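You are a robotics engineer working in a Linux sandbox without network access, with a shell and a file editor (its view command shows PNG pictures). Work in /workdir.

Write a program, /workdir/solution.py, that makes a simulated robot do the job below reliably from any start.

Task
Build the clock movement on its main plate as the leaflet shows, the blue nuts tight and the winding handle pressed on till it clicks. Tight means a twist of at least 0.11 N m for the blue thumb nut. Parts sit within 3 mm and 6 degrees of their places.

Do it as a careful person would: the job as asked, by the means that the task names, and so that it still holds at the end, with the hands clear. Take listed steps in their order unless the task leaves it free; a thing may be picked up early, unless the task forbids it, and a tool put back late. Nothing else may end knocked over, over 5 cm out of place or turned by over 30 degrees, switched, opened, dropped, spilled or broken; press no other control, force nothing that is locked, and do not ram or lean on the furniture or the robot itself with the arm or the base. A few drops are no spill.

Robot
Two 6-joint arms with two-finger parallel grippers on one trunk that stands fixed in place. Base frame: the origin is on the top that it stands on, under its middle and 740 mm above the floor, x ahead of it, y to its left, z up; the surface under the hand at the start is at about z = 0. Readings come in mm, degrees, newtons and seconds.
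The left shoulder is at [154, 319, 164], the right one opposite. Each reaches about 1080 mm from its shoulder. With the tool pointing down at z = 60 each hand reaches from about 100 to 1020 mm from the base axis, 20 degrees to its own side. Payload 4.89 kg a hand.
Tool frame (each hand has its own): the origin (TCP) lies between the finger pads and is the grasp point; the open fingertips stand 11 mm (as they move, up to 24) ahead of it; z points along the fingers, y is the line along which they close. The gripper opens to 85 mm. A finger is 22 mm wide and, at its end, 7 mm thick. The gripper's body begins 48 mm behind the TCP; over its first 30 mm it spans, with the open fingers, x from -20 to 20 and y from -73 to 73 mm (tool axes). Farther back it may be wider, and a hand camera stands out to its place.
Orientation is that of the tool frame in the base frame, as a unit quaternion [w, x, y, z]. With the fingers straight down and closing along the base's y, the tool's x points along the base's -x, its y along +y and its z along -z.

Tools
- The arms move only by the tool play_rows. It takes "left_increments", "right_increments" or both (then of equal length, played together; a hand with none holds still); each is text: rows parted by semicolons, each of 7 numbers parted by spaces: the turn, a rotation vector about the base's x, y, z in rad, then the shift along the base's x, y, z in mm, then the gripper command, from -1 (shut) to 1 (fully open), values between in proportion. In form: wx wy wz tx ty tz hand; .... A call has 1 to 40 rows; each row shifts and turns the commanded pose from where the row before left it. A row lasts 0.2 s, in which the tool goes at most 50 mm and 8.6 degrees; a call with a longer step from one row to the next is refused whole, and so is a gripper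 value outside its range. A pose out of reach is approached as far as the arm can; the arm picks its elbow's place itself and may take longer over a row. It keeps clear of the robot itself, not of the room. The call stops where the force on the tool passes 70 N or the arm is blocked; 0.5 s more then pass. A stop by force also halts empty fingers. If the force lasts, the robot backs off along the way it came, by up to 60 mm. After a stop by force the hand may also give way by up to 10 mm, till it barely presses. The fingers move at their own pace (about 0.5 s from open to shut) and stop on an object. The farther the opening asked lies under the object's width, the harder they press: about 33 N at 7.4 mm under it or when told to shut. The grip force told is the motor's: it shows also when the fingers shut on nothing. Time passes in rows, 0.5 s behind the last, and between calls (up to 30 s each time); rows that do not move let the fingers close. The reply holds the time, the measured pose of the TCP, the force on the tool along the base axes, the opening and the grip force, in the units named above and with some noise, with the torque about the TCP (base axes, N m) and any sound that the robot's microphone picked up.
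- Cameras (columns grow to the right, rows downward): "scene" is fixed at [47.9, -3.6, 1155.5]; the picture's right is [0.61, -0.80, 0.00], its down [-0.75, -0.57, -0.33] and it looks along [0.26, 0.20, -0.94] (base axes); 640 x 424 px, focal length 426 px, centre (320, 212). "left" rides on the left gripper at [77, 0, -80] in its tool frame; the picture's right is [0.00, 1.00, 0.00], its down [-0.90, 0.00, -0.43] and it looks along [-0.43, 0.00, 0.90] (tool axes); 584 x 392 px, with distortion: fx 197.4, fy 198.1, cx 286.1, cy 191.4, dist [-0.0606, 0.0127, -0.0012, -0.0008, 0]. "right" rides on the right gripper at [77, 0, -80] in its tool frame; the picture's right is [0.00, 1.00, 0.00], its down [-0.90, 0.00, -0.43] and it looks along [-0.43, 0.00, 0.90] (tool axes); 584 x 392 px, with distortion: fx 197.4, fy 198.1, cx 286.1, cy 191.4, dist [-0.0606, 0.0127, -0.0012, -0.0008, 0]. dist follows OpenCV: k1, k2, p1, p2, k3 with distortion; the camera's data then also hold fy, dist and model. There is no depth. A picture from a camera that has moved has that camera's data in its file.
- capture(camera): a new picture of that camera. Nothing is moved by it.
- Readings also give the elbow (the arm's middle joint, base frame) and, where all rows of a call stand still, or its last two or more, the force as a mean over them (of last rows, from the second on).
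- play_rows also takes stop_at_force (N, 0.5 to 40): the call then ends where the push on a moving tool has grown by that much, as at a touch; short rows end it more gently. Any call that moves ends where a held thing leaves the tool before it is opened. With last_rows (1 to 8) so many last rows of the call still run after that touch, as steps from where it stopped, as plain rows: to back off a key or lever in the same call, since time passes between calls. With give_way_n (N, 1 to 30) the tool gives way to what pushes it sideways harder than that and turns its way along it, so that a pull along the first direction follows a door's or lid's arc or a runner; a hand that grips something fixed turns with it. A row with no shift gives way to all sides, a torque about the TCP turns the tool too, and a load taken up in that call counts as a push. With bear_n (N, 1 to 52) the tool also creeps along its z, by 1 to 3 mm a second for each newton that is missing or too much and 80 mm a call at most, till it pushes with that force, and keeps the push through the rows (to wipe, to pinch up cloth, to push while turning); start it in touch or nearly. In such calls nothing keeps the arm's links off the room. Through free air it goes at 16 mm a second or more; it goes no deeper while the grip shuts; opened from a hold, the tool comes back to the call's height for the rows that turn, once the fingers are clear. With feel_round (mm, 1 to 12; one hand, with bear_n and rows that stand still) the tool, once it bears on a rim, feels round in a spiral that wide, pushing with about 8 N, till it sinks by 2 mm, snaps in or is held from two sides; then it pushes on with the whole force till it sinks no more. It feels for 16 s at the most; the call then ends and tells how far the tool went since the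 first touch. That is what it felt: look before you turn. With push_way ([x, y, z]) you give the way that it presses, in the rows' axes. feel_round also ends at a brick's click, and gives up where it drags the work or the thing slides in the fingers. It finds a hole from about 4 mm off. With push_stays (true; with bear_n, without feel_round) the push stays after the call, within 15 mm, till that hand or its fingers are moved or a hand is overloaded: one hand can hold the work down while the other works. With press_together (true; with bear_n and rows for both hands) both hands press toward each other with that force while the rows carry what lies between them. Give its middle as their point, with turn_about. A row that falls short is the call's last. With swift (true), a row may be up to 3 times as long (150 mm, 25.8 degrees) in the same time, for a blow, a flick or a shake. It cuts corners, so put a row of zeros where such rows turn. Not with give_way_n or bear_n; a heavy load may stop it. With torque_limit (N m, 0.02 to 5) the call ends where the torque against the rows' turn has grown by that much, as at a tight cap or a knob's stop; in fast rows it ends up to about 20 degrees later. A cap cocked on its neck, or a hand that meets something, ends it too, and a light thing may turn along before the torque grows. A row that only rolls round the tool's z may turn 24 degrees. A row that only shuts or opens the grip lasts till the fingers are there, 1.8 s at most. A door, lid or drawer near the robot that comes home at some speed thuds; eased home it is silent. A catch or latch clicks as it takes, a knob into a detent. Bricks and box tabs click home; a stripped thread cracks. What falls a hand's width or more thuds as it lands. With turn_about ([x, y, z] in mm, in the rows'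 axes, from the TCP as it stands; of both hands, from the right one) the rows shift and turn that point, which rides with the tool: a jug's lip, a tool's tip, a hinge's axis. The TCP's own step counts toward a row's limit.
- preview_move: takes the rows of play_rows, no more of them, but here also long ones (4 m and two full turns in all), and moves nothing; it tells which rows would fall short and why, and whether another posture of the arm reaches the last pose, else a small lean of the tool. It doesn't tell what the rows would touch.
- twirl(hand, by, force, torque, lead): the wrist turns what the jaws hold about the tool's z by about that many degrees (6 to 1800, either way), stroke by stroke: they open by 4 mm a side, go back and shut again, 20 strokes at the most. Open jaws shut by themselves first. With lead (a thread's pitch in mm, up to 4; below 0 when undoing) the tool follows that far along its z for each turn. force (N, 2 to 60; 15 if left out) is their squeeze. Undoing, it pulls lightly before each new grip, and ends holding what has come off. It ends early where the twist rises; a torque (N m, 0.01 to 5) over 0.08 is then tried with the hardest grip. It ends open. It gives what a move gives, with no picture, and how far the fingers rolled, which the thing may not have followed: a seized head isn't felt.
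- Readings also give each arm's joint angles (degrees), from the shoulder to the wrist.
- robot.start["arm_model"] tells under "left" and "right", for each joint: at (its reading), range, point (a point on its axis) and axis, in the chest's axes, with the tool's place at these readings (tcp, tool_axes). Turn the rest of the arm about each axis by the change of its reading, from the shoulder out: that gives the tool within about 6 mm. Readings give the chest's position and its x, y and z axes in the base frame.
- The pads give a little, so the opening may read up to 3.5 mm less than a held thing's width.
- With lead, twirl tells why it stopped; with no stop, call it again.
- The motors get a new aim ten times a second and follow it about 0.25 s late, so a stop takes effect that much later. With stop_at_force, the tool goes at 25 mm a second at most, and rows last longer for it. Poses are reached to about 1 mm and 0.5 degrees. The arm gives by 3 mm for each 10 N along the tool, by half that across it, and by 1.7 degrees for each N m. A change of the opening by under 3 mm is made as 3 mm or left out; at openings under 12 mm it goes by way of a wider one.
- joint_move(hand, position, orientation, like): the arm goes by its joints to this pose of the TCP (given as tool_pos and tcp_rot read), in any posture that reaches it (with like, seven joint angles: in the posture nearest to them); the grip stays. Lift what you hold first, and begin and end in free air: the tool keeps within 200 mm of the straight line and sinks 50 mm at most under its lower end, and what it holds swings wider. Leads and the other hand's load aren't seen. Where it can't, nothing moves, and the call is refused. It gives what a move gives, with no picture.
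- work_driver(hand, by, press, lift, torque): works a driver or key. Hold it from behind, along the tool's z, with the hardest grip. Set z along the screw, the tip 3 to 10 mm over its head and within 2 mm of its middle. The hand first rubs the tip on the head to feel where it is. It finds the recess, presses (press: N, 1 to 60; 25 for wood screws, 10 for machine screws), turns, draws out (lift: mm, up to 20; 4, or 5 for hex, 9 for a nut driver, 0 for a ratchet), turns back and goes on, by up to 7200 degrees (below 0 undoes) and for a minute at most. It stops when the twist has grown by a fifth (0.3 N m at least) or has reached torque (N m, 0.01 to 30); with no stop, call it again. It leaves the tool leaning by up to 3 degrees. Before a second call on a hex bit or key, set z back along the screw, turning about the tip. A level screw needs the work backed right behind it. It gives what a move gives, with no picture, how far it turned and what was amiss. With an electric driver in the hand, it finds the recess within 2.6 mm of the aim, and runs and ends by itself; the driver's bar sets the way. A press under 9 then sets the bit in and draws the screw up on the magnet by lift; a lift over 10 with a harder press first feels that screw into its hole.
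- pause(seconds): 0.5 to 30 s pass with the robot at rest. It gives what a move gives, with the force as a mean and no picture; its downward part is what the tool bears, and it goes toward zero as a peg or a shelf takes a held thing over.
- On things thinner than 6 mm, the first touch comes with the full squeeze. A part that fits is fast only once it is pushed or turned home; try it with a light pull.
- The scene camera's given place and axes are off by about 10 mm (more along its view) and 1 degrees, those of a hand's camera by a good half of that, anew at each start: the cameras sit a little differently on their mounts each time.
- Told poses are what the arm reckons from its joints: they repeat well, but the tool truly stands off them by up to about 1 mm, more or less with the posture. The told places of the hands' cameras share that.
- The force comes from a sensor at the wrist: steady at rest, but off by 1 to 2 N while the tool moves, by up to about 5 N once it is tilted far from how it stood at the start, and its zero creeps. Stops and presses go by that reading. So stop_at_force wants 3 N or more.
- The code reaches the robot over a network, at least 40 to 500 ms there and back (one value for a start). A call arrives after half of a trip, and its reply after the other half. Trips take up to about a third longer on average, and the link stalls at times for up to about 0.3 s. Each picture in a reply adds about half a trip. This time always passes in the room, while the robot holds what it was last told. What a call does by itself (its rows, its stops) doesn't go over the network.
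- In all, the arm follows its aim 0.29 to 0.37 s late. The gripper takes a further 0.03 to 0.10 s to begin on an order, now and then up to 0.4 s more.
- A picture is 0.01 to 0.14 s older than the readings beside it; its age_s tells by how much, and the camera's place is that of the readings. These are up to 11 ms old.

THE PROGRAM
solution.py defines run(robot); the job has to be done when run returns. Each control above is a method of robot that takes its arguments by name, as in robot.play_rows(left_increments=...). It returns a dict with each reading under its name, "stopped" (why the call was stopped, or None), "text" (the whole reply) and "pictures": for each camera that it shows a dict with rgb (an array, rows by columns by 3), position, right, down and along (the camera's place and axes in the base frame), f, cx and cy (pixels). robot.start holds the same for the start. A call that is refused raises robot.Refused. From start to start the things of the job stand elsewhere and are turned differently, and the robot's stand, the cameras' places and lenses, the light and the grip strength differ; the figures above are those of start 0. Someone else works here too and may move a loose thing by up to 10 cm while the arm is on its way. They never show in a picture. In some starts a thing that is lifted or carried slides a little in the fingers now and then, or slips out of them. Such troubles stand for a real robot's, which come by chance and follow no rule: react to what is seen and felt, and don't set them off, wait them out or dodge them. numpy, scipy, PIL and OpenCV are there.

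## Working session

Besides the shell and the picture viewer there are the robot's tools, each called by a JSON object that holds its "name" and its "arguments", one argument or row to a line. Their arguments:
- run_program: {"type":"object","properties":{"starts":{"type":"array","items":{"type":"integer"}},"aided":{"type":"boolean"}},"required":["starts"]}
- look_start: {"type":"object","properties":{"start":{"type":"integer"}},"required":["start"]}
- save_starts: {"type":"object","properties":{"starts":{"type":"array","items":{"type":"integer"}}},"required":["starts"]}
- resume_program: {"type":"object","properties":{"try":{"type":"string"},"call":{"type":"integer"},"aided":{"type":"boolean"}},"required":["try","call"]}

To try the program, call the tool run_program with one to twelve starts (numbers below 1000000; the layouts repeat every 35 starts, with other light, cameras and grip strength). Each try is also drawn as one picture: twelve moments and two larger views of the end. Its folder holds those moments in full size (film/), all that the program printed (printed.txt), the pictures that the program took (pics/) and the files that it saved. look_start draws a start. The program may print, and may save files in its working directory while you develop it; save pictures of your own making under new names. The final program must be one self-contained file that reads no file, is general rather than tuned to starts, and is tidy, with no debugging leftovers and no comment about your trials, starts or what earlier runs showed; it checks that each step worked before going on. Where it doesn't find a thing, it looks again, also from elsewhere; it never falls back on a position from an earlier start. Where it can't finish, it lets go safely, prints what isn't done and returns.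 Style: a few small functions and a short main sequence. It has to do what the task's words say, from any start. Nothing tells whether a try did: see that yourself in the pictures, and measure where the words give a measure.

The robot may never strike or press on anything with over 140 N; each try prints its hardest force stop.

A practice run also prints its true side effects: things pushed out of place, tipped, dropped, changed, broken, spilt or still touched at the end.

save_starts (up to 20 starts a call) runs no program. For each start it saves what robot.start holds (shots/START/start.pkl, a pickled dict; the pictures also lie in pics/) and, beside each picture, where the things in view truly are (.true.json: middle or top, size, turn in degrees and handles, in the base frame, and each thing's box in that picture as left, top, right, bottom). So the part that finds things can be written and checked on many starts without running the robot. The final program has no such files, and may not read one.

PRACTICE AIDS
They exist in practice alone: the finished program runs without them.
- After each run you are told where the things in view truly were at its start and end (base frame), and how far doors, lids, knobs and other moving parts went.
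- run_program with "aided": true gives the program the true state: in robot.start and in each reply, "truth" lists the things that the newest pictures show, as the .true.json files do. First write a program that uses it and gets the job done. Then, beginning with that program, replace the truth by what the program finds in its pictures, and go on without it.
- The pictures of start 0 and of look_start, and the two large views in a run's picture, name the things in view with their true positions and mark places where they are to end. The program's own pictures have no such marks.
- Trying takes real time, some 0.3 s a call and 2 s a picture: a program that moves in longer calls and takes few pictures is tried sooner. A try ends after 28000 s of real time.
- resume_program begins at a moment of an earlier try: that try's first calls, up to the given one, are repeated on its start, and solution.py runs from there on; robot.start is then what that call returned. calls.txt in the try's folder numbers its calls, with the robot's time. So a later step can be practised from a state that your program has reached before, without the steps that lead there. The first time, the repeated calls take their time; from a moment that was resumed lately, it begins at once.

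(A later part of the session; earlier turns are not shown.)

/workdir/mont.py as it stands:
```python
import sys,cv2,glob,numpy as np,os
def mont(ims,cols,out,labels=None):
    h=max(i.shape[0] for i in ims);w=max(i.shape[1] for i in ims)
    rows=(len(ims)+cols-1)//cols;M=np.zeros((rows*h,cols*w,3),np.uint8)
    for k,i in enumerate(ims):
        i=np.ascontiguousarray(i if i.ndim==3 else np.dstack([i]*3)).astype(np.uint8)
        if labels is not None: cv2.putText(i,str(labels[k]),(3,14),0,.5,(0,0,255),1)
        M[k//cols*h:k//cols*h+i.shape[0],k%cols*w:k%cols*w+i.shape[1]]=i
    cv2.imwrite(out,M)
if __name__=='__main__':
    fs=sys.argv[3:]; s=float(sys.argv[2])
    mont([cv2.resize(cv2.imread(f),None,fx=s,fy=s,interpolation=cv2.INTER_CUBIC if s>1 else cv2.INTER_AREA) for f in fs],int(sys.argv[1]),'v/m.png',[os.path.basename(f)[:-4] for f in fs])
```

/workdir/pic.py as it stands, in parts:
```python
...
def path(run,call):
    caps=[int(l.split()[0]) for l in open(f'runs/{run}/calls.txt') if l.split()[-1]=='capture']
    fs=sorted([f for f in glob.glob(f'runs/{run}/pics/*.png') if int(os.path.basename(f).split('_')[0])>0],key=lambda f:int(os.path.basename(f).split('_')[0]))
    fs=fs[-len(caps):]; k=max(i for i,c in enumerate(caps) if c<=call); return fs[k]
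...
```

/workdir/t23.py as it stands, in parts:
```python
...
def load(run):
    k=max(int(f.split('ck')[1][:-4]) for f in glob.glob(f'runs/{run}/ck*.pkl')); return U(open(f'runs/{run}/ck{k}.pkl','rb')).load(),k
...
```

```bash
cd /workdir; tail -260 runs/056_start357/calls.txt | cut -c1-220
```

```text
805 1766.0 s play_rows
806 1767.3 s play_rows
807 1768.6 s play_rows
808 1770.0 s play_rows
809 1773.7 s play_rows
810 1775.0 s play_rows
811 1776.5 s play_rows
812 1776.7 s preview_move
813 1781.2 s play_rows
814 1781.3 s capture
815 1783.1 s play_rows
816 1784.4 s play_rows
817 1785.7 s play_rows
818 1787.0 s play_rows
819 1788.4 s play_rows
820 1791.2 s play_rows
821 1792.5 s play_rows
822 1851.3 s twirl
823 1910.5 s twirl
824 1945.0 s twirl
825 1946.2 s play_rows
826 1947.3 s play_rows
827 1949.0 s play_rows
828 1949.1 s capture
829 1955.4 s preview_move
830 1959.3 s play_rows
831 1959.4 s capture
832 1959.6 s preview_move
833 1964.1 s play_rows
834 1964.2 s capture
835 1964.4 s preview_move
836 1968.9 s play_rows
837 1969.0 s capture
838 1974.1 s preview_move
839 1974.2 s preview_move
840 1974.4 s preview_move
841 1980.3 s play_rows
842 1980.4 s capture
843 1982.5 s play_rows
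844 1986.2 s play_rows
845 1987.6 s play_rows
846 1989.1 s play_rows
847 1989.3 s preview_move
848 1992.6 s play_rows
849 1992.7 s capture
850 1994.3 s play_rows
851 1997.3 s play_rows
852 1998.7 s play_rows
853 2000.0 s play_rows
854 2001.7 s play_rows
855 2002.7 s preview_move
856 2007.3 s play_rows
857 2007.5 s capture
858 2007.6 s preview_move
859 2012.1 s play_rows
860 2012.3 s capture
861 2012.4 s preview_move
862 2017.0 s play_rows
863 2017.0 s capture
864 2018.3 s preview_move
865 2018.4 s preview_move
866 2018.5 s preview_move
867 2023.0 s play_rows
868 2023.1 s capture
869 2025.3 s play_rows
870 2026.6 s play_rows
871 2027.9 s play_rows
872 2029.2 s play_rows
873 2030.5 s play_rows
874 2034.2 s play_rows
875 2035.6 s play_rows
876 2037.1 s play_rows
877 2037.3 s preview_move
878 2040.8 s play_rows
879 2040.9 s capture
880 2042.6 s play_rows
881 2045.7 s play_rows
882 2048.6 s play_rows
883 2049.9 s play_rows
884 2051.1 s play_rows
885 2052.8 s play_rows
886 2052.9 s capture
887 2054.5 s preview_move
888 2057.8 s play_rows
889 2057.9 s capture
890 2058.1 s preview_move
891 2063.0 s play_rows
892 2063.1 s capture
893 2063.3 s preview_move
894 2068.0 s play_rows
895 2068.1 s capture
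896 2070.9 s preview_move
897 2071.0 s preview_move
898 2071.2 s preview_move
899 2077.1 s play_rows
900 2077.2 s capture
901 2079.3 s play_rows
902 2080.6 s play_rows
903 2084.3 s play_rows
904 2085.6 s play_rows
905 2087.1 s play_rows
906 2087.2 s preview_move
907 2091.0 s play_rows
908 2091.1 s capture
909 2092.9 s play_rows
910 2094.2 s play_rows
911 2095.5 s play_rows
912 2096.9 s play_rows
913 2098.2 s play_rows
914 2100.9 s play_rows
915 2102.2 s play_rows
916 2103.5 s play_rows
917 2105.2 s play_rows
918 2105.8 s preview_move
919 2108.7 s play_rows
920 2108.8 s capture
921 2108.9 s preview_move
922 2113.5 s play_rows
923 2113.6 s capture
924 2113.7 s preview_move
925 2118.2 s play_rows
926 2118.4 s capture
927 2120.9 s preview_move
928 2121.1 s preview_move
929 2121.2 s preview_move
930 2125.5 s play_rows
931 2125.6 s capture
932 2127.7 s play_rows
933 2131.4 s play_rows
934 2132.7 s play_rows
935 2134.2 s play_rows
936 2134.4 s preview_move
937 2138.5 s play_rows
938 2138.8 s preview_move
939 2141.1 s play_rows
940 2141.2 s capture
941 2142.6 s play_rows
942 2142.7 s preview_move
943 2145.4 s play_rows
944 2145.5 s preview_move
945 2148.2 s play_rows
946 2148.3 s capture
947 2148.5 s preview_move
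948 2152.0 s play_rows
949 2152.1 s capture
950 2152.3 s preview_move
951 2155.8 s play_rows
952 2155.9 s capture
953 2156.1 s preview_move
954 2164.0 s play_rows
955 2164.1 s capture
956 2168.5 s preview_move
957 2172.8 s play_rows
958 2172.9 s capture
959 2173.1 s preview_move
960 2177.6 s play_rows
961 2177.7 s capture
962 2177.9 s preview_move
963 2181.8 s play_rows
964 2181.9 s capture
965 2184.8 s preview_move
966 2185.0 s preview_move
967 2185.1 s preview_move
968 2190.4 s play_rows
969 2190.5 s capture
970 2192.7 s play_rows
971 2194.0 s play_rows
972 2195.3 s play_rows
973 2196.6 s play_rows
974 2197.9 s play_rows
975 2201.6 s play_rows
976 2202.9 s play_rows
977 2204.4 s play_rows
978 2204.6 s preview_move
979 2206.7 s play_rows
980 2206.8 s capture
981 2208.6 s play_rows
982 2209.9 s play_rows
983 2211.2 s play_rows
984 2212.5 s play_rows
985 2213.8 s play_rows
986 2216.6 s play_rows
987 2217.9 s play_rows
988 2219.2 s play_rows
989 2220.9 s play_rows
990 2221.5 s preview_move
991 2224.6 s play_rows
992 2224.7 s capture
993 2224.9 s preview_move
994 2229.4 s play_rows
995 2229.5 s capture
996 2229.7 s preview_move
997 2233.6 s play_rows
998 2233.7 s capture
999 2236.1 s preview_move
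1000 2236.2 s preview_move
1001 2236.3 s preview_move
1002 2241.8 s play_rows
1003 2242.0 s capture
1004 2244.0 s play_rows
1005 2245.3 s play_rows
1006 2246.6 s play_rows
1007 2247.9 s play_rows
1008 2249.3 s play_rows
1009 2252.7 s play_rows
1010 2254.9 s play_rows
1011 2256.4 s play_rows
1012 2257.7 s play_rows
1013 2257.8 s preview_move
1014 2260.9 s play_rows
1015 2261.3 s preview_move
1016 2265.4 s play_rows
1017 2265.5 s preview_move
1018 2269.0 s play_rows
1019 2272.1 s play_rows
1020 2272.2 s preview_move
1021 2273.5 s play_rows
1022 2276.6 s play_rows
1023 2276.7 s preview_move
1024 2278.0 s play_rows
1025 2281.1 s play_rows
1026 2281.2 s preview_move
1027 2282.5 s play_rows
1028 2285.9 s play_rows
1029 2286.1 s preview_move
1030 2287.4 s play_rows
1031 2290.7 s play_rows
1032 2290.8 s preview_move
1033 2292.2 s play_rows
1034 2295.6 s play_rows
1035 2295.7 s preview_move
1036 2297.0 s play_rows
1037 2300.3 s play_rows
1038 2300.4 s preview_move
1039 2301.7 s play_rows
1040 2305.1 s play_rows
1041 2305.2 s preview_move
1042 2306.5 s play_rows
1043 2309.9 s play_rows
1044 2310.1 s preview_move
1045 2311.4 s play_rows
1046 2314.6 s play_rows
1047 2314.7 s preview_move
1048 2316.1 s play_rows
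1049 2319.2 s play_rows
1050 2319.3 s preview_move
1051 2320.7 s play_rows
1052 2323.8 s play_rows
1053 2323.9 s preview_move
1054 2325.2 s play_rows
1055 2328.4 s play_rows
1056 2328.5 s preview_move
1057 2329.8 s play_rows
1058 2332.9 s play_rows
1059 2333.0 s preview_move
1060 2334.3 s play_rows
1061 2334.4 s preview_move
1062 2338.0 s play_rows
1063 2338.1 s preview_move
1064 2341.6 s play_rows
```

View /workdir/runs/056_start357/film.png

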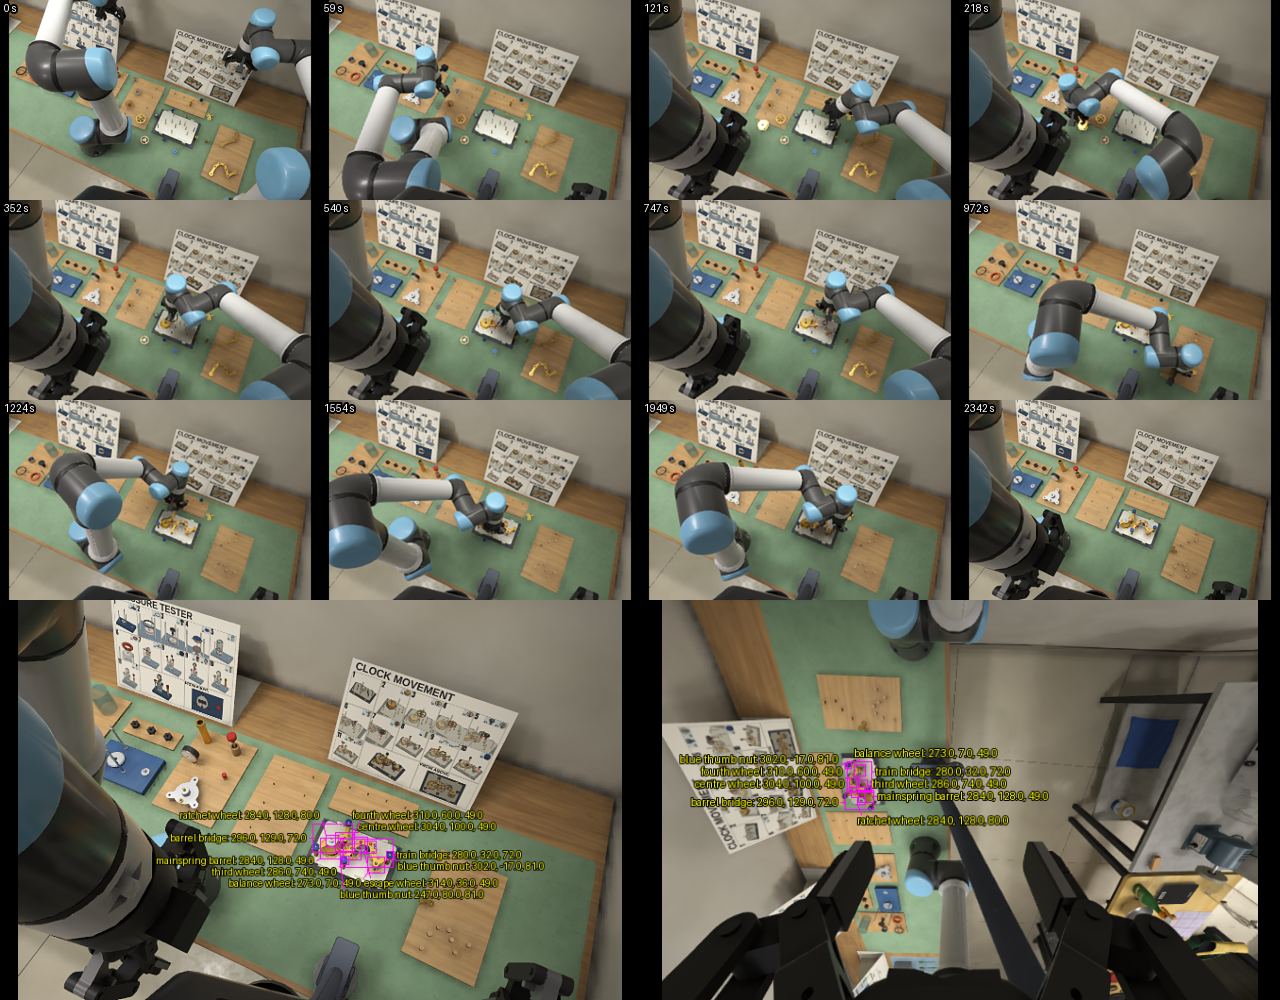

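```bash
cd /workdir; cat src/40_arm.py; cat src/60_plan.py
```

```text
# ---------------------------------------------------------------- the arms

UPPER_ARM, FOREARM, WRIST_LINK, HAND_LENGTH = 425.0, 392.0, 100.0, 242.0
SHOULDER_OFFSET, WRIST_OFFSET = 138.0, 134.0
STILL = [np.zeros(6)] * 2
READY, RAISED, PARKED = (0, 400, 620, 90, 90, 0), (20, 380, 880, 90, 90, 0), (90, 280, 935, 90, 90, 0)


class Linkage:
    """One arm's geometry. A posture is (azimuth, wrist radius, wrist height, pitch, lean, roll)."""

    def __init__(self, start, side):
        self.foot = np.add(start["arm_model"][side]["point"][0], start["chest position"])
        self.mirror = np.array([1.0, -np.sign(self.foot[1]), 1.0])

    def plane(self, azimuth):
        return heading(azimuth) * self.mirror, heading(azimuth + 90) * self.mirror

    def posture(self, tool):
        wrist = tool.p - HAND_LENGTH * tool.axis - self.foot
        x, y, z = (wrist * self.mirror)
        radius = np.sqrt(max(x * x + y * y - WRIST_OFFSET ** 2, 0))
        azimuth = np.degrees(np.arctan2(y, x) - np.arctan2(WRIST_OFFSET, radius))
        out, side = self.plane(azimuth)
        pitch = np.degrees(np.arctan2(tool.axis @ out, -tool.axis[2]))
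        link = np.cos(np.radians(pitch)) * out + np.sin(np.radians(pitch)) * UP
        roll = np.degrees(np.arctan2(tool.R[:, 1] @ link, -tool.R[:, 0] @ link))
        return np.array([azimuth, radius, z + self.foot[2], 90 - pitch, angle(tool.axis, side), roll])

    def tool(self, posture):
        azimuth, radius, height, pitch, lean, roll = posture
        out, side = self.plane(azimuth)
        pitch, lean, roll = np.radians([pitch, lean, roll])
        link = np.sin(pitch) * out + np.cos(pitch) * UP
        z = np.cos(lean) * side + np.sin(lean) * (np.cos(pitch) * out - np.sin(pitch) * UP)
        x = -np.cos(roll) * link + np.sin(roll) * np.cross(z, -link)
        wrist = self.foot + radius * out + WRIST_OFFSET * side + (height - self.foot[2]) * UP
        return Pose(wrist + HAND_LENGTH * z, np.c_[x, np.cross(z, x), z])

    def links(self, posture, spare=12):
        """Balls (x, y, z, radius) that cover the arm, or None where the posture is too near its limits."""
        azimuth, radius, height, pitch, lean, roll = posture
        out, side = self.plane(azimuth)
        r = radius - WRIST_LINK * np.sin(np.radians(pitch))
        h = height - self.foot[2] - WRIST_LINK * np.cos(np.radians(pitch))
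        bend = (r * r + h * h - UPPER_ARM ** 2 - FOREARM ** 2) / (2 * UPPER_ARM * FOREARM)
        margins = 180 - abs(roll), radius - 168, 177 - abs(azimuth), 77 - abs(lean - 90), 500 * (0.994 - abs(bend))
        if min(margins) < spare:
            return None
        bend = np.arccos(np.clip(bend, -1, 1))
        lift = np.arctan2(r, h) - np.arctan2(FOREARM * np.sin(bend), UPPER_ARM + FOREARM * np.cos(bend))
        elbow = self.foot + UPPER_ARM * (np.sin(lift) * out + np.cos(lift) * UP)
        knuckle = self.foot + r * out + h * UP
        tool = self.tool(posture)
        wrist = tool.p - HAND_LENGTH * tool.axis
        chain = [(self.foot + SHOULDER_OFFSET * side, 62), (elbow + SHOULDER_OFFSET * side, 68), (elbow, 72),
                 (knuckle + 30 * unit(knuckle - elbow), 55), (knuckle + WRIST_OFFSET * side, 55), (wrist, 55),
                 (tool.p - 120 * tool.axis, 45)]
        return np.vstack([np.linspace(np.r_[a], np.r_[b], 6) for a, b in zip(chain, chain[1:])])

    def arc(self, start, goal, pace=49.0):
        """Tool poses from start to goal, swinging round the arm's foot."""
        a, b = self.posture(start), self.posture(goal)
        count = 1
        while True:
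            poses = [self.tool(posture) for posture in np.linspace(a, b, count + 1)]
            for pose, z in zip(poses, np.linspace(start.p[2], goal.p[2], count + 1)):
                pose.p[2] = z
            steps = np.array([p.step_to(q) for p, q in zip(poses, poses[1:])])
            excess = (np.linalg.norm(steps.reshape(-1, 2, 3), axis=2) / (pace, 0.147)).max()
            if excess <= 1:
                return poses
            count = max(count + 1, int(count * excess))


def row_text(steps, grip):
    return "; ".join(" ".join(f"{v:.5f}" for v in (*step[3:], *step[:3], grip)) for step in steps)


class Hand:
    """One arm with its gripper and camera.

    The offset brings its readings into line with the other arm's; the load is the part last taken, in the tool's frame.
    """

    def __init__(self, robot, side):
        self.robot, self.side = robot, side
        self.linkage = Linkage(robot.start, side)
        self.reply = robot.start
        self.opening, self.load, self.last_sound = 85.0, None, ""
        self.mount, self.offset = Pose(), np.zeros(3)

    def reading(self, name):
        return np.array(self.reply[f"{self.side}_{name}"])

    @property
    def pose(self):
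        w, x, y, z = self.reading("tcp_rot")
        return Pose(self.reading("tool_pos") + self.offset, Rotation.from_quat([x, y, z, w]).as_matrix())

    @property
    def width(self):
        return float(self.reading("grip_width"))

    @property
    def push(self):
        """The upward force on the tool."""
        return float(self.reading("ft_force")[2])

    def play(self, steps, **options):
        """Plays the steps; tells whether something stopped them."""
        for i in range(0, len(steps), 40):
            rows = {f"{self.side}_increments": row_text(steps[i:i + 40], self.opening / 42.5 - 1)}
            try:
                self.reply = self.robot.play_rows(**rows, **options)
            except self.robot.Refused as refusal:
                raise Trouble(f"a move was refused: {refusal}") from refusal
            self.last_sound = str(self.reply.get("heard") or self.last_sound)
            if self.reply["stopped"]:
                return True
        return False

    def allows(self, poses):
        """Whether the arm can go through these poses without meeting the robot."""
        poses = [poses[i] for i in np.unique(np.linspace(0, len(poses) - 1, 41).round().astype(int))]
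        rows = row_text([a.step_to(b) for a, b in zip(poses, poses[1:])], self.opening / 42.5 - 1)
        try:
            return "every row is in reach" in self.robot.preview_move(**{f"{self.side}_increments": rows})["text"]
        except self.robot.Refused:
            return False

    def look(self):
        return View(self.robot.capture(camera=self.side)["pictures"][self.side], self)

    def follow(self, poses, rest=1, **options):
        return self.play([a.step_to(b) for a, b in zip(poses, poses[1:])] + [np.zeros(6)] * rest, **options)

    def slide(self, goal, pace=45.0, **options):
        return self.follow(line(self.pose, goal, pace), **options)

    def settle(self, goal):
        """Corrects the pose till the readings agree with the goal."""
        for _ in range(5):
            if self.slide(goal, 10, rest=2):
                raise Trouble(f"the hand was stopped: {self.reply['stopped']}")
            error = self.pose.step_to(goal)
            if np.linalg.norm(error[:2]) < 0.35 and abs(error[2]) < 1 and np.linalg.norm(error[3:]) < 0.005:
                return

    def lower(self, height, slowly=7.0, force=4.0):
        """Goes straight down, the last stretch slowly, and tells whether it met something.

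        A touch well above the height is only believed when it comes again.
        """
        free = self.push
        while True:
            start = self.pose
            drop = max(start.p[2] - height, 0.0)
            depths = [d for d in range(int(drop) + 1) if d % 4 == 0 or not 3 < d < drop - slowly] + [drop]
            if not self.follow([start + UP * -depth for depth in depths], rest=2, stop_at_force=force):
                return False
            self.ease_off(free)
            if self.pose.p[2] > start.p[2] - 1.5 or self.pose.p[2] < height + 4.5:
                return True

    def ease_off(self, free):
        for _ in range(5):
            if self.push - free > 1.5:
                self.play([np.r_[0, 0, 0.2 + 0.25 * (self.push - free), 0, 0, 0], *STILL])

    def lift(self, height, pace=8.0):
        if self.slide(self.pose + height * UP, pace):
            raise Trouble(f"the lift was cut short: {self.reply['stopped']}")

    @property
    def holds(self):
        return self.opening == 0 and self.width > 1.2

    def grip(self, opening):
        self.opening = min(opening, 85.0)
        self.play(STILL)


def line(start, goal, pace=45.0):
    step = start.step_to(goal)
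    count = int(max(1, np.ceil(np.linalg.norm(step[:3]) / pace), np.ceil(np.linalg.norm(step[3:]) / 0.148)))
    return [start.nudged(step * k / count) for k in range(count + 1)]
# ---------------------------------------------------------------- choosing a grip

MOST_SLANT, HOVER, RISES = 60, 50.0, (0, 8, 18, 32)


class Hold:
    """A stretch of a part, along the z of place, across which the pads may close.

    Spins are the ways in which they may (any, if none is given); at the tilts, too, the part may be put down.
    """

    def __init__(self, name, width, bottom, top, cost=0.0, tilts=(), spins=(), place=Pose()):
        self.width, self.bottom, self.top, self.cost = width, bottom, top, cost
        self.tilts, self.spins, self.place = (0, *tilts, *np.negative(tilts)), spins, place
        self.guards = placed(SHAPES[name] + ([drum(41, 31.2, 33.4)] if name == "fork" else []), place.inverse())

    @functools.cache
    def layouts(self, spin, lean, side):
        """Places of the fingertips, with costs, at which that side of the pads covers the stretch and nothing else."""
        axes, length = downward(spin, lean), self.top - self.bottom
        x, z = np.meshgrid(np.arange(-12, 12.1, 1.5), np.arange(self.bottom - 14, self.top + 14, 0.5))
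        tips = np.outer(x, heading(spin)) + np.outer(z, UP)
        x, _, z = ((np.outer(np.linspace(self.bottom, self.top, 40), UP) - tips[:, None]) @ axes).T
        covered = np.clip(np.minimum(11 - np.abs(x), -z) / 2.5, 0, 1) * (z > -35) + 1e-9
        share = np.minimum(covered.mean(0) * length / min(length, 10), 1)
        x, z = (np.average(values, 0, covered) for values in (x, z))
        wanted = (share > 0.25) & (side * x > 6 if side else np.abs(x) < (6.5 if lean else 0.1))
        tips, costs = tips[wanted], (0.55 / share ** 2 - 0.55 + 0.02 * np.abs(x) - 0.01 * z)[wanted]
        pad = block((-11, 11), (0, 0), (-37, 0)).outline(UP, 2)[0]
        pads = np.unique(np.vstack([pad + sign * (self.width / 2 + 0.7) * ASIDE for sign in (-1, 1)]), axis=0)
        free = distance(self.guards, tips[:, None] + pads @ axes.T).min(1) > 0.65
        return tips[free], costs[free]

    def up(self, spin, tilt):
        """The direction in the part that points up when it is put down at this tilt."""
        return self.place.R @ turn(heading(spin + 90), -tilt) @ UP


def drum_holds(name, *costs, tilts=(76,)):
    return [Hold(name, 2 * solid.half[0], *solid.bounds[2::3], cost, tilts) for solid, cost in zip(SHAPES[name], costs)]


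def bar_hold(name, link, cost=0.0):
    a, b = (np.array([*hole, 0]) for hole in HOLES[name][link:link + 2])
    return Hold(name, 10, 0, 4, cost, spins=(0, 180), place=Pose((a + b) / 2, frame(UP, b - a)))


HOLDS = {**{name: drum_holds(name, 0, 2.5, 1.5) for name in ("centre", "third", "fourth", "escape")},
         "barrel": drum_holds("barrel", 0, 2), "fork": drum_holds("fork", 0, 1.5),
         "balance": drum_holds("balance", 2, 0, 1.5), "ratchet": drum_holds("ratchet", 0, 2, tilts=(72, 135)),
         "pillar": drum_holds("pillar", 0, tilts=(90, 180)), "nut": drum_holds("nut", 0, tilts=(90, 112)),
         "handle": [Hold("handle", 3, 15.7, 22, spins=(0, 180)), Hold("handle", 39, 25.4, 27.4, 1, (98,), (-90, 90)),
                    Hold("handle", 10.3, 0, 15.7, 1, (98,), (-90, 90))],
         "barrel bridge": [bar_hold("barrel bridge", link, cost) for link, cost in ((1, 0), (0, 2), (2, 2))],
         "train bridge": [bar_hold("train bridge", 0), bar_hold("train bridge", 5, 0.5)]}

Grip = collections.namedtuple("Grip", "tool width opening doubt", defaults=[3.5])
Plan = collections.namedtuple("Plan", "cost hand part grip goal is_seat")


def cheapest(options, work_out):
    """Yields (cost, result) in order, for options (first cost, ...); work_out gives the rest only where needed."""
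    queue = [(option[0], i, False, option[1:]) for i, option in enumerate(options)]
    heapq.heapify(queue)
    while queue:
        cost, i, is_done, item = heapq.heappop(queue)
        if is_done:
            yield cost, item
        else:
            extra, item = work_out(*item)
            if extra < np.inf:
                heapq.heappush(queue, (cost + extra, i, True, item))


def finger_corners(width, opening):
    """Corners of the fingers' ends, open and shut, from the point between the fingertips."""
    return np.array([(x, sign * y, z) for x in (-11, 0, 11) for sign in (-1, 1)
                     for y, z in ((width / 2, 0), (opening / 2 + 7, 0), (opening / 2 + 14, -5))])


def squeezes(points):
    """For points in the tool's axes: places of the fingertips at which the pads catch them, with widths and costs."""
    x, y, z = points.T
    middles, tips = (grid.reshape(-1, 1) for grid in np.meshgrid(np.arange(x.min() - 6, x.max() + 7, 3),
                                                                 np.arange(z.min() + 2, z.max() + 5, 1.0)))
    margin = np.minimum(11 - np.abs(x - middles), tips - z)
    low, high = (sign * np.where(margin > -1, sign * y, np.inf).min(1, keepdims=True) for sign in (1, -1))
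    patches = [(margin > 1.5) & (np.abs(y - end) < 0.8) for end in (low, high)]
    good = patches[0].any(1) & patches[1].any(1)
    a, b = (patch[good] @ points / patch[good].sum(1, keepdims=True) for patch in patches)
    depth = np.min([(patch * margin)[good].max(1) for patch in patches], axis=0)
    widths = (high - low)[good, 0]
    skew = np.linalg.norm((a - b)[:, ::2], axis=1) / (widths + 1)
    costs = (skew / 0.25) ** 2 + 6 / depth + np.linalg.norm((a + b) / 2 - points.mean(0), axis=1) / 10
    places = np.c_[middles[good], (low[good] + high[good]) / 2, tips[good]]
    return [item for item, slant in zip(zip(costs, places, widths), skew) if slant < 0.5 and 6 < item[2] < 70]


class Planner:
    """Ways for one hand to take a part where it lies, and to bring it to its seat or to a better place."""

    def __init__(self, cell, hand, part):
        self.cell, self.hand, self.part = cell, hand, part
        self.obstacles, self.own, self.known = cell.obstacles(but=part), part.solids, {}
        self.grip = functools.cache(self.best_grip)

    def cost_at(self, tool, opening):
        """A cost for bringing the hand straight down to this pose; inf where it cannot get there."""
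        key = (opening, *np.round(tool.p, 1), *np.round(tool.R[:, :2].ravel(), 2))
            least = self.cell.clearance(self.hand, tool, opening, self.obstacles, RISES)
            is_free = least > 0.6 and self.cell.arm_fits(self.hand, raised(tool))
            self.known[key] = 4 / least + self.strain(tool) if is_free else np.inf

    def strain(self, tool):
        """A cost for poses near the arm's limits, near the robot's body, or like one that has failed."""
        _, radius, _, _, lean, roll = posture = self.hand.linkage.posture(tool)
        wrist = self.hand.linkage.links(posture)[18:]
        room = (distance(self.cell.body, wrist[:, :3]) - wrist[:, 3]).min()
        failed = sum(hand is self.hand and np.linalg.norm(pose.step_to(tool) / np.repeat((15, 0.5), 3)) < 1
                     for hand, pose in self.cell.failures)
        return ((roll / 180) ** 2 + ((lean - 90) / 55) ** 2 + ((radius - 540) / 380) ** 4
                + np.interp(room, (10, 45), (4, 0)) + 3 * failed)

    def ways(self, leans):
        """Options (cost, hold, spin, lean, opening) whose fingers point down well enough and close about level."""
        step = 22.5 if self.part.kind.name == "fork" else 15  # its eight-sided hub must not turn in the grip
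        for hold in HOLDS[self.part.kind.name]:
            axes = self.part.pose.R @ hold.place.R
            level = np.degrees(np.arctan2(axes[2, 1], axes[2, 0])) if self.part.pose.tilt > 1 else 0
            for spin, lean in itertools.product(hold.spins or level + np.arange(0, 360, step), leans):
                _, slope, down = (axes @ downward(spin, lean))[2]
                slant = np.degrees(np.arccos(np.clip(-down, -1, 1)))
                if slant < MOST_SLANT and abs(slope) < 0.45:
                    cost = hold.cost + (slant / 45) ** 2 + 3 * abs(slope)
                    yield cost, hold, spin, lean, hold.width + 10
                    yield cost + 1.2, hold, spin, lean, hold.width + 5.5

    def best_grip(self, hold, spin, lean, opening, side=0, tilt=0):
        """The cost of the best grip of this sort from which the part can be put down at that tilt, and the grip."""
        tips, costs = hold.layouts(spin if hold.spins else 0, lean, side)
        tips, axes = tips if hold.spins else tips @ turn(UP, spin).T, downward(spin, lean)
        ends, up = hold.place(tips[:, None] + finger_corners(hold.width, opening) @ axes.T), hold.up(spin, tilt)
        lowest = (self.part.kind.skin @ up).min() + 0.6 - 5 * self.part.kind.is_flat
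        free = ((ends @ up).min(1, initial=99) > lowest) & self.have_room(self.part.pose(ends), 0.7)
        if not free.any():
            return np.inf, None
        best = np.where(free, costs, np.inf).argmin()
        grip = Grip(hold.place @ Pose(tips[best] - fingertip(hold.width) * axes[:, 2], axes), hold.width, opening)
        return costs[best] + self.cost_of(grip), grip

    def have_room(self, ends, least):
        """Which of these sets of finger corners clear the bench, and everything on it."""
        free = self.cell.floor.gap(ends, 3.5 * least).min(1, initial=99) > least
        for solid in nearby(self.obstacles, ends[free].reshape(-1, 3), 1) if free.any() else ():
            free &= solid.distance(ends).min(1) > 1
        return free

    def cost_of(self, grip):
        tool = self.part.pose @ grip.tool
        fingers, rest = (tool(points) for points in hand_skin(round(grip.opening)))
        is_free = gap(np.vstack([rest] + [fingers + rise * UP for rise in range(0, 40, 5)]), self.own, 1) > 0.3
        return self.cost_at(tool, grip.opening) if is_free else np.inf

    def seatings(self, seat):
        """Plans that take the upright part straight to its seat, cheapest first."""
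        def work_out(hold, spin, lean, opening, yaw):
            cost, grip = self.grip(hold, spin, lean, opening)
            goal = seat @ Pose(R=turn(UP, yaw))
            return (cost + self.cost_at(goal @ grip.tool, grip.width + 6) if cost < np.inf else cost), (grip, goal)

        kind = self.part.kind
        yaws = range(0, 360, 15) if kind.is_round else (0, 180) if kind.name == "handle" else (0,)
        ways = [way for way in self.ways([0]) if way[1].cost < 0.9 and self.part.is_upright]
        for cost, (grip, goal) in cheapest([(*way, yaw) for way in ways for yaw in yaws], work_out):
            yield Plan(cost, self.hand, self.part, grip, goal, True)

    def holdings(self):
        """Grips by the part's holds, with the lean at which to put it down, upright if that can be done."""
        def work_out(hold, spin, lean, opening, side, tilt):
            cost, grip = self.grip(hold, spin, lean, opening, side, tilt)
            return cost, (grip, lean + tilt)

        options = [(cost + ((lean + tilt) / 45) ** 2 + 0.6 * abs(side) + abs(tilt) % 180 / 8,
                    hold, spin, lean, opening, side, tilt)
                   for cost, hold, spin, lean, opening in self.ways(range(-170, 181, 10))
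                   for tilt in hold.tilts if abs(lean + tilt) < MOST_SLANT for side in (0, -1, 1)]
        return cheapest(options, work_out)

    def pinchings(self):
        """Grips by whatever of the part lies between the pads, which may shift it; it is put down as it lay."""
        part, options = self.part, []
        points = part.pose(part.kind.skin[::1 + len(part.kind.skin) // 1500])
        for yaw, lean in itertools.product(range(0, 360, 15), (0, -20, 20, -40, 40)):
            axes = downward(yaw, lean)
            found = sorted(squeezes(points @ axes), key=lambda item: item[0])
            ends = np.reshape([tip + finger_corners(width, width + 7) for _, tip, width in found], (-1, 18, 3)) @ axes.T
            for cost, tip, width in itertools.islice(itertools.compress(found, self.have_room(ends, 0.2)), 0, 30, 6):
                tool = part.pose.inverse() @ Pose(axes @ (tip - fingertip(width) * UP), axes)
                cost += 8 + part.pose.tilt / 8 + 2 * (lean / 45) ** 2
                options.append((cost, Grip(tool, width, width + 7, 0.6 * width), lean))
        return cheapest(options, lambda grip, lean: (self.cost_of(grip), (grip, lean)))

    def relays(self, spots):
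        """Plans that put the part down on one of the spots, about cheapest first."""
        for grips in (self.holdings, self.pinchings):
            for cost, (grip, lean) in itertools.islice(grips(), 20):
                for extra, goal in itertools.islice(self.set_downs(grip, lean, spots), 2):
                    yield Plan(cost + extra, self.hand, self.part, grip, goal, False)

    def set_downs(self, grip, lean, spots):
        """Poses of the part on the spots with the tool leaning so, each with its cost, cheapest first.

        A part is only laid down so that a leaning hand can stand it up from there. A bridge that is held on its edge
        is tipped, so that it comes to lie the right way up.
        """
        def work_out(spot, yaw):
            axes = downward(yaw, lean) @ grip.tool.R.T
            if self.part.kind.is_flat:
                axes = turn(np.cross(axes[:, 2], UP), np.clip(angle(axes[:, 2], UP) - 45, 0, 45)) @ axes
            bottom = (self.part.kind.skin @ axes[2]).min()
            goal = Pose(spot - (axes @ self.part.kind.middle) * (1, 1, 0) - bottom * UP, axes)
            cost = self.cost_at(goal @ grip.tool, grip.width + 12)
            if cost < np.inf and abs(goal.axis[2]) < 0.99:
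                way = np.degrees(np.arctan2(goal.axis[1], goal.axis[0]))
                cost += self.cost_at(Pose(spot + 25 * UP + 22 * heading(way), downward(way, 54)), 45)
            return cost, goal

        return cheapest([(cost, spot, yaw) for cost, spot in spots for yaw in range(0, 360, 30)], work_out)

    def shoves(self):
        """Strokes (start, end) of the shut fingers that push the part to where it has more room, cheapest first."""
        def work_out(way, length, aside, rise, spin):
            axes, stroke = downward(way + spin), Pose((*self.part.middle[:2], points[:, 2].min() + rise), turn(UP, way))
            deep, wide = (14, 7) if spin % 180 == 0 else (12, 11)
            x, y, z = stroke.local(points).T
            if not ((np.abs(y - aside) < wide - 1) & (z > 2)).any():
                return np.inf, None
            back = x[(np.abs(y - aside) < wide + 2 + 7 * (z > 4) * (wide == 7)) & (z > -1)].min() - deep - 3
            tips = stroke([(back + ahead, aside, 0) for ahead in range(0, length + 6, 5)])
            start, end = (Pose(tip + fingertip(0) * UP, axes) for tip in tips[[0, -1]])
            is_free = self.have_room(tips[:, None] + finger_corners(0, 0) @ axes.T, 0.2).all()
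            return (self.cost_at(start, 0) + self.cost_at(end, 0) if is_free else np.inf), (start, end)

        def depth(shift):
            return -min(floor.gap(points + shift, 0).min(), gap(points + shift, things, 0))

        floor, points, options = self.cell.floor, self.part.pose(self.part.kind.skin[::3]), []
        things = nearby(self.obstacles + self.cell.body + self.cell.furniture, points, 100) + self.cell.main_plate[:1]
        for way, length in itertools.product(range(0, 360, 10), (25, 50)):
            jam = max(depth(ahead * heading(way)) for ahead in range(0, length + 1, 5)) - depth(0)
            moved = points + length * heading(way)
            crowding = np.exp(-np.minimum(distance(things, moved), np.abs(floor.inside(moved))) / 15).mean()
            options += [(2 * jam + 12 * crowding + abs(aside) / 6 + rise / 4, way, length, aside, rise, spin)
                        for aside in range(-8, 9) for rise in (1.5, 4, 7, 10) for spin in range(0, 360, 90)]
        return cheapest(options, work_out)


def free_spots(cell, hand, part, fitters):
    """A few bare places (cost, place) for the part that this hand and one of the fitters reach, away from its own."""
    floor, kind = cell.floor, part.kind
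    bare = floor.room > (55 if kind.is_flat else 31 if kind.name == "barrel" else 20)
    places, room = floor.grid[bare][::3], floor.room[bare][::3]
    places[:, 2] = BOARD_TOP * (floor.inside(places) > 0)
    things = [solid for other in cell.parts for solid in other.solids] + cell.main_plate[:1] + cell.body
    clear = distance(things + cell.furniture, places + 20 * UP)
    from_trouble = np.maximum(distance(cell.body + cell.furniture[3:4], places), 1)
    reaches = {arm: np.linalg.norm((places - arm.linkage.foot)[:, :2], axis=1) for arm in cell.hands}
    strains = {arm: ((reach - 550) / 270) ** 4 for arm, reach in reaches.items()}
    costs = (30 / room + (70 / np.maximum(clear, 1)) ** 2 + (110 / from_trouble) ** 2 + strains[hand]
             + np.min([strains[arm] for arm in fitters], axis=0) + np.linalg.norm(places - part.middle, axis=1) / 400)
    spots = []
    for i in np.argsort(costs):
        if len(spots) < 8 and clear[i] > kind.radius + 15 and all(np.linalg.norm(places[i] - p) > 45 for _, p in spots):
            spots.append((costs[i], places[i]))
    return spots


def plans(cell, hand, part, seat):
    """Ways for the hand to bring the part to the seat, or else nearer to that; only the latter if seat is None."""
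    planner = Planner(cell, hand, part)
    if seat:
        yield from itertools.islice(planner.seatings(seat), 12)
    over = Pose((seat @ HOLDS[part.kind.name][0].place if seat else cell.plate).p + 40 * UP)
    fitters = [arm for arm in cell.hands
               if sum(cell.arm_fits(arm, over @ Pose(R=downward(yaw))) for yaw in range(0, 360, 30)) > 5]
    yield from planner.relays(free_spots(cell, hand, part, fitters or cell.hands))


def best_plan(cell, part, seat):
    """The better of the two hands' first plans, or None."""
    firsts = [plan for hand in cell.hands for plan in itertools.islice(plans(cell, hand, part, seat), 1)]
    return min(firsts, key=lambda plan: plan.cost + 4 * (not plan.is_seat) + (plan.hand is not cell.hand), default=None)
```

```bash
cd /workdir; ls runs/056_start357/pics | grep png | sort -n | tail -30 | tr '\n' ' '; cat stub.py; cat crop.py; cat last.py
```

```text
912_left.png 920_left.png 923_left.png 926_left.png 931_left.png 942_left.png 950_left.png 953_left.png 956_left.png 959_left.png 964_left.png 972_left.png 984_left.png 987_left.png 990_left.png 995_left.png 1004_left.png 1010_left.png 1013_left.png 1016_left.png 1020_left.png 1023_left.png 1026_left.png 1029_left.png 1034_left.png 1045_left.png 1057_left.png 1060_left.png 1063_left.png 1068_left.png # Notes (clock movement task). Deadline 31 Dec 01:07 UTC
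import sys; sys.path.insert(0,'/workdir')
def run(robot):
    import harness; harness.main(robot)
"""crop.py run call x y z [half] -> crops of the stock record's views round the point"""
import sys; sys.path.insert(0,'/workdir')
from harness import *
def stock(run,call):
    return next(r for r in records(f'runs/{run}/rec.pkl') if r['tag']=='stock' and r['call']==call)
def crops(views,p,mm=60,size=300,solids=None):
    out=[]
    for v in views:
        c=v.project(np.array(p,float)); h=mm*v.focal[0]/v.pose.local(p)[2]; s=size/2/h
        im=cv2.warpAffine(v.rgb,np.array([[s,0,size/2-s*c[0]],[0,s,size/2-s*c[1]]]),(size,size),flags=cv2.INTER_CUBIC)
        if solids:
            for q in visible_edges(v,solids)[1]: cv2.circle(im,tuple(np.int32((q-c)*s+size/2)),1,(255,0,255),-1)
        out.append(im[...,::-1])
    return out
def sheet(rows,f='v/m.png'):
    n=max(map(len,rows)); cv2.imwrite(f,np.vstack([np.hstack(r+[0*r[0]]*(n-len(r))) for r in rows]))
if __name__=='__main__':
    rows=[]
    for run,call,p in (('044_start2',506,(306,76,65)),('044_start4',519,(247,-291,32)),('044_start7',707,(296,109,67)),('044_start12',240,(269,-20,45)),('044_start14',405,(293,69,61))):
        r=stock(run,call); rows.append(crops(r['views'],p,size=280)); print([(t['name'],t['centre'],t.get('tilt')) for t in r['truth'] if np.linalg.norm(np.subtract(t['centre'],p))<6])
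    sheet(rows)
"""last.py RUN -> v/m.png: the last close picture of each start"""
import sys,glob,os,cv2
from mont import mont
ims=[];L=[]
for d in sorted(glob.glob(f'runs/{sys.argv[1]}_*')):
    f=max(glob.glob(d+'/pics/*.png'),key=lambda f:int(os.path.basename(f).split('_')[0]))
    ims.append(cv2.resize(cv2.imread(f)[20:300,130:450],None,fx=1.2,fy=1.2,interpolation=cv2.INTER_CUBIC)); L.append(d[10:])
mont(ims,4,'v/m.png',L)
```

```bash
cd /workdir; cat pic.py mont.py; python3 - <<'E'
import cv2,json
from mont import mont
ns=[904,912,920,942,950,964,972,984,995,1004,1010,1013,1026,1034,1045,1057,1060,1063,1068]
import os
ims=[];L=[]
for n in ns:
    f=f'runs/056_start357/pics/{n}_left.png'
    if os.path.exists(f):
        ims.append(cv2.resize(cv2.imread(f),None,fx=0.65,fy=0.65,interpolation=cv2.INTER_AREA)); j=json.load(open(f[:-3]+'json')); L.append(str(n)); print(n,[round(x) for x in j['position']])
mont(ims,4,'v/m.png',L)
E
```

```text
"""pic.py cols scale RUN:call ... -> v/m.png (capture at or before that call)"""
import sys,glob,os,cv2
from mont import mont
def path(run,call):
    caps=[int(l.split()[0]) for l in open(f'runs/{run}/calls.txt') if l.split()[-1]=='capture']
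    fs=sorted([f for f in glob.glob(f'runs/{run}/pics/*.png') if int(os.path.basename(f).split('_')[0])>0],key=lambda f:int(os.path.basename(f).split('_')[0]))
    fs=fs[-len(caps):]; k=max(i for i,c in enumerate(caps) if c<=call); return fs[k]
if __name__=='__main__':
    s=float(sys.argv[2]); A=[a.split(':') for a in sys.argv[3:]]; fs=[path(r,int(c)) for r,c in A]; print(fs)
    mont([cv2.resize(cv2.imread(f),None,fx=s,fy=s,interpolation=cv2.INTER_CUBIC if s>1 else cv2.INTER_AREA) for f in fs],int(sys.argv[1]),'v/m.png',[c for r,c in A])
import sys,cv2,glob,numpy as np,os
def mont(ims,cols,out,labels=None):
    h=max(i.shape[0] for i in ims);w=max(i.shape[1] for i in ims)
    rows=(len(ims)+cols-1)//cols;M=np.zeros((rows*h,cols*w,3),np.uint8)
    for k,i in enumerate(ims):
        i=np.ascontiguousarray(i if i.ndim==3 else np.dstack([i]*3)).astype(np.uint8)
        if labels is not None: cv2.putText(i,str(labels[k]),(3,14),0,.5,(0,0,255),1)
        M[k//cols*h:k//cols*h+i.shape[0],k%cols*w:k%cols*w+i.shape[1]]=i
    cv2.imwrite(out,M)
if __name__=='__main__':
    fs=sys.argv[3:]; s=float(sys.argv[2])
    mont([cv2.resize(cv2.imread(f),None,fx=s,fy=s,interpolation=cv2.INTER_CUBIC if s>1 else cv2.INTER_AREA) for f in fs],int(sys.argv[1]),'v/m.png',[os.path.basename(f)[:-4] for f in fs])
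912 [430, 303, 166]
920 [473, 359, 160]
942 [229, 183, 211]
950 [229, 182, 213]
964 [382, -18, 157]
972 [413, -143, 138]
984 [381, -119, 159]
995 [390, -155, 193]
1004 [428, -58, 53]
1010 [340, -133, 220]
1013 [216, -133, 219]
1026 [216, -231, 158]
1034 [232, -154, 169]
1045 [185, -74, 134]
1057 [251, -100, 158]
1060 [174, -155, 159]
1063 [231, -213, 158]
1068 [246, -188, 191]
```

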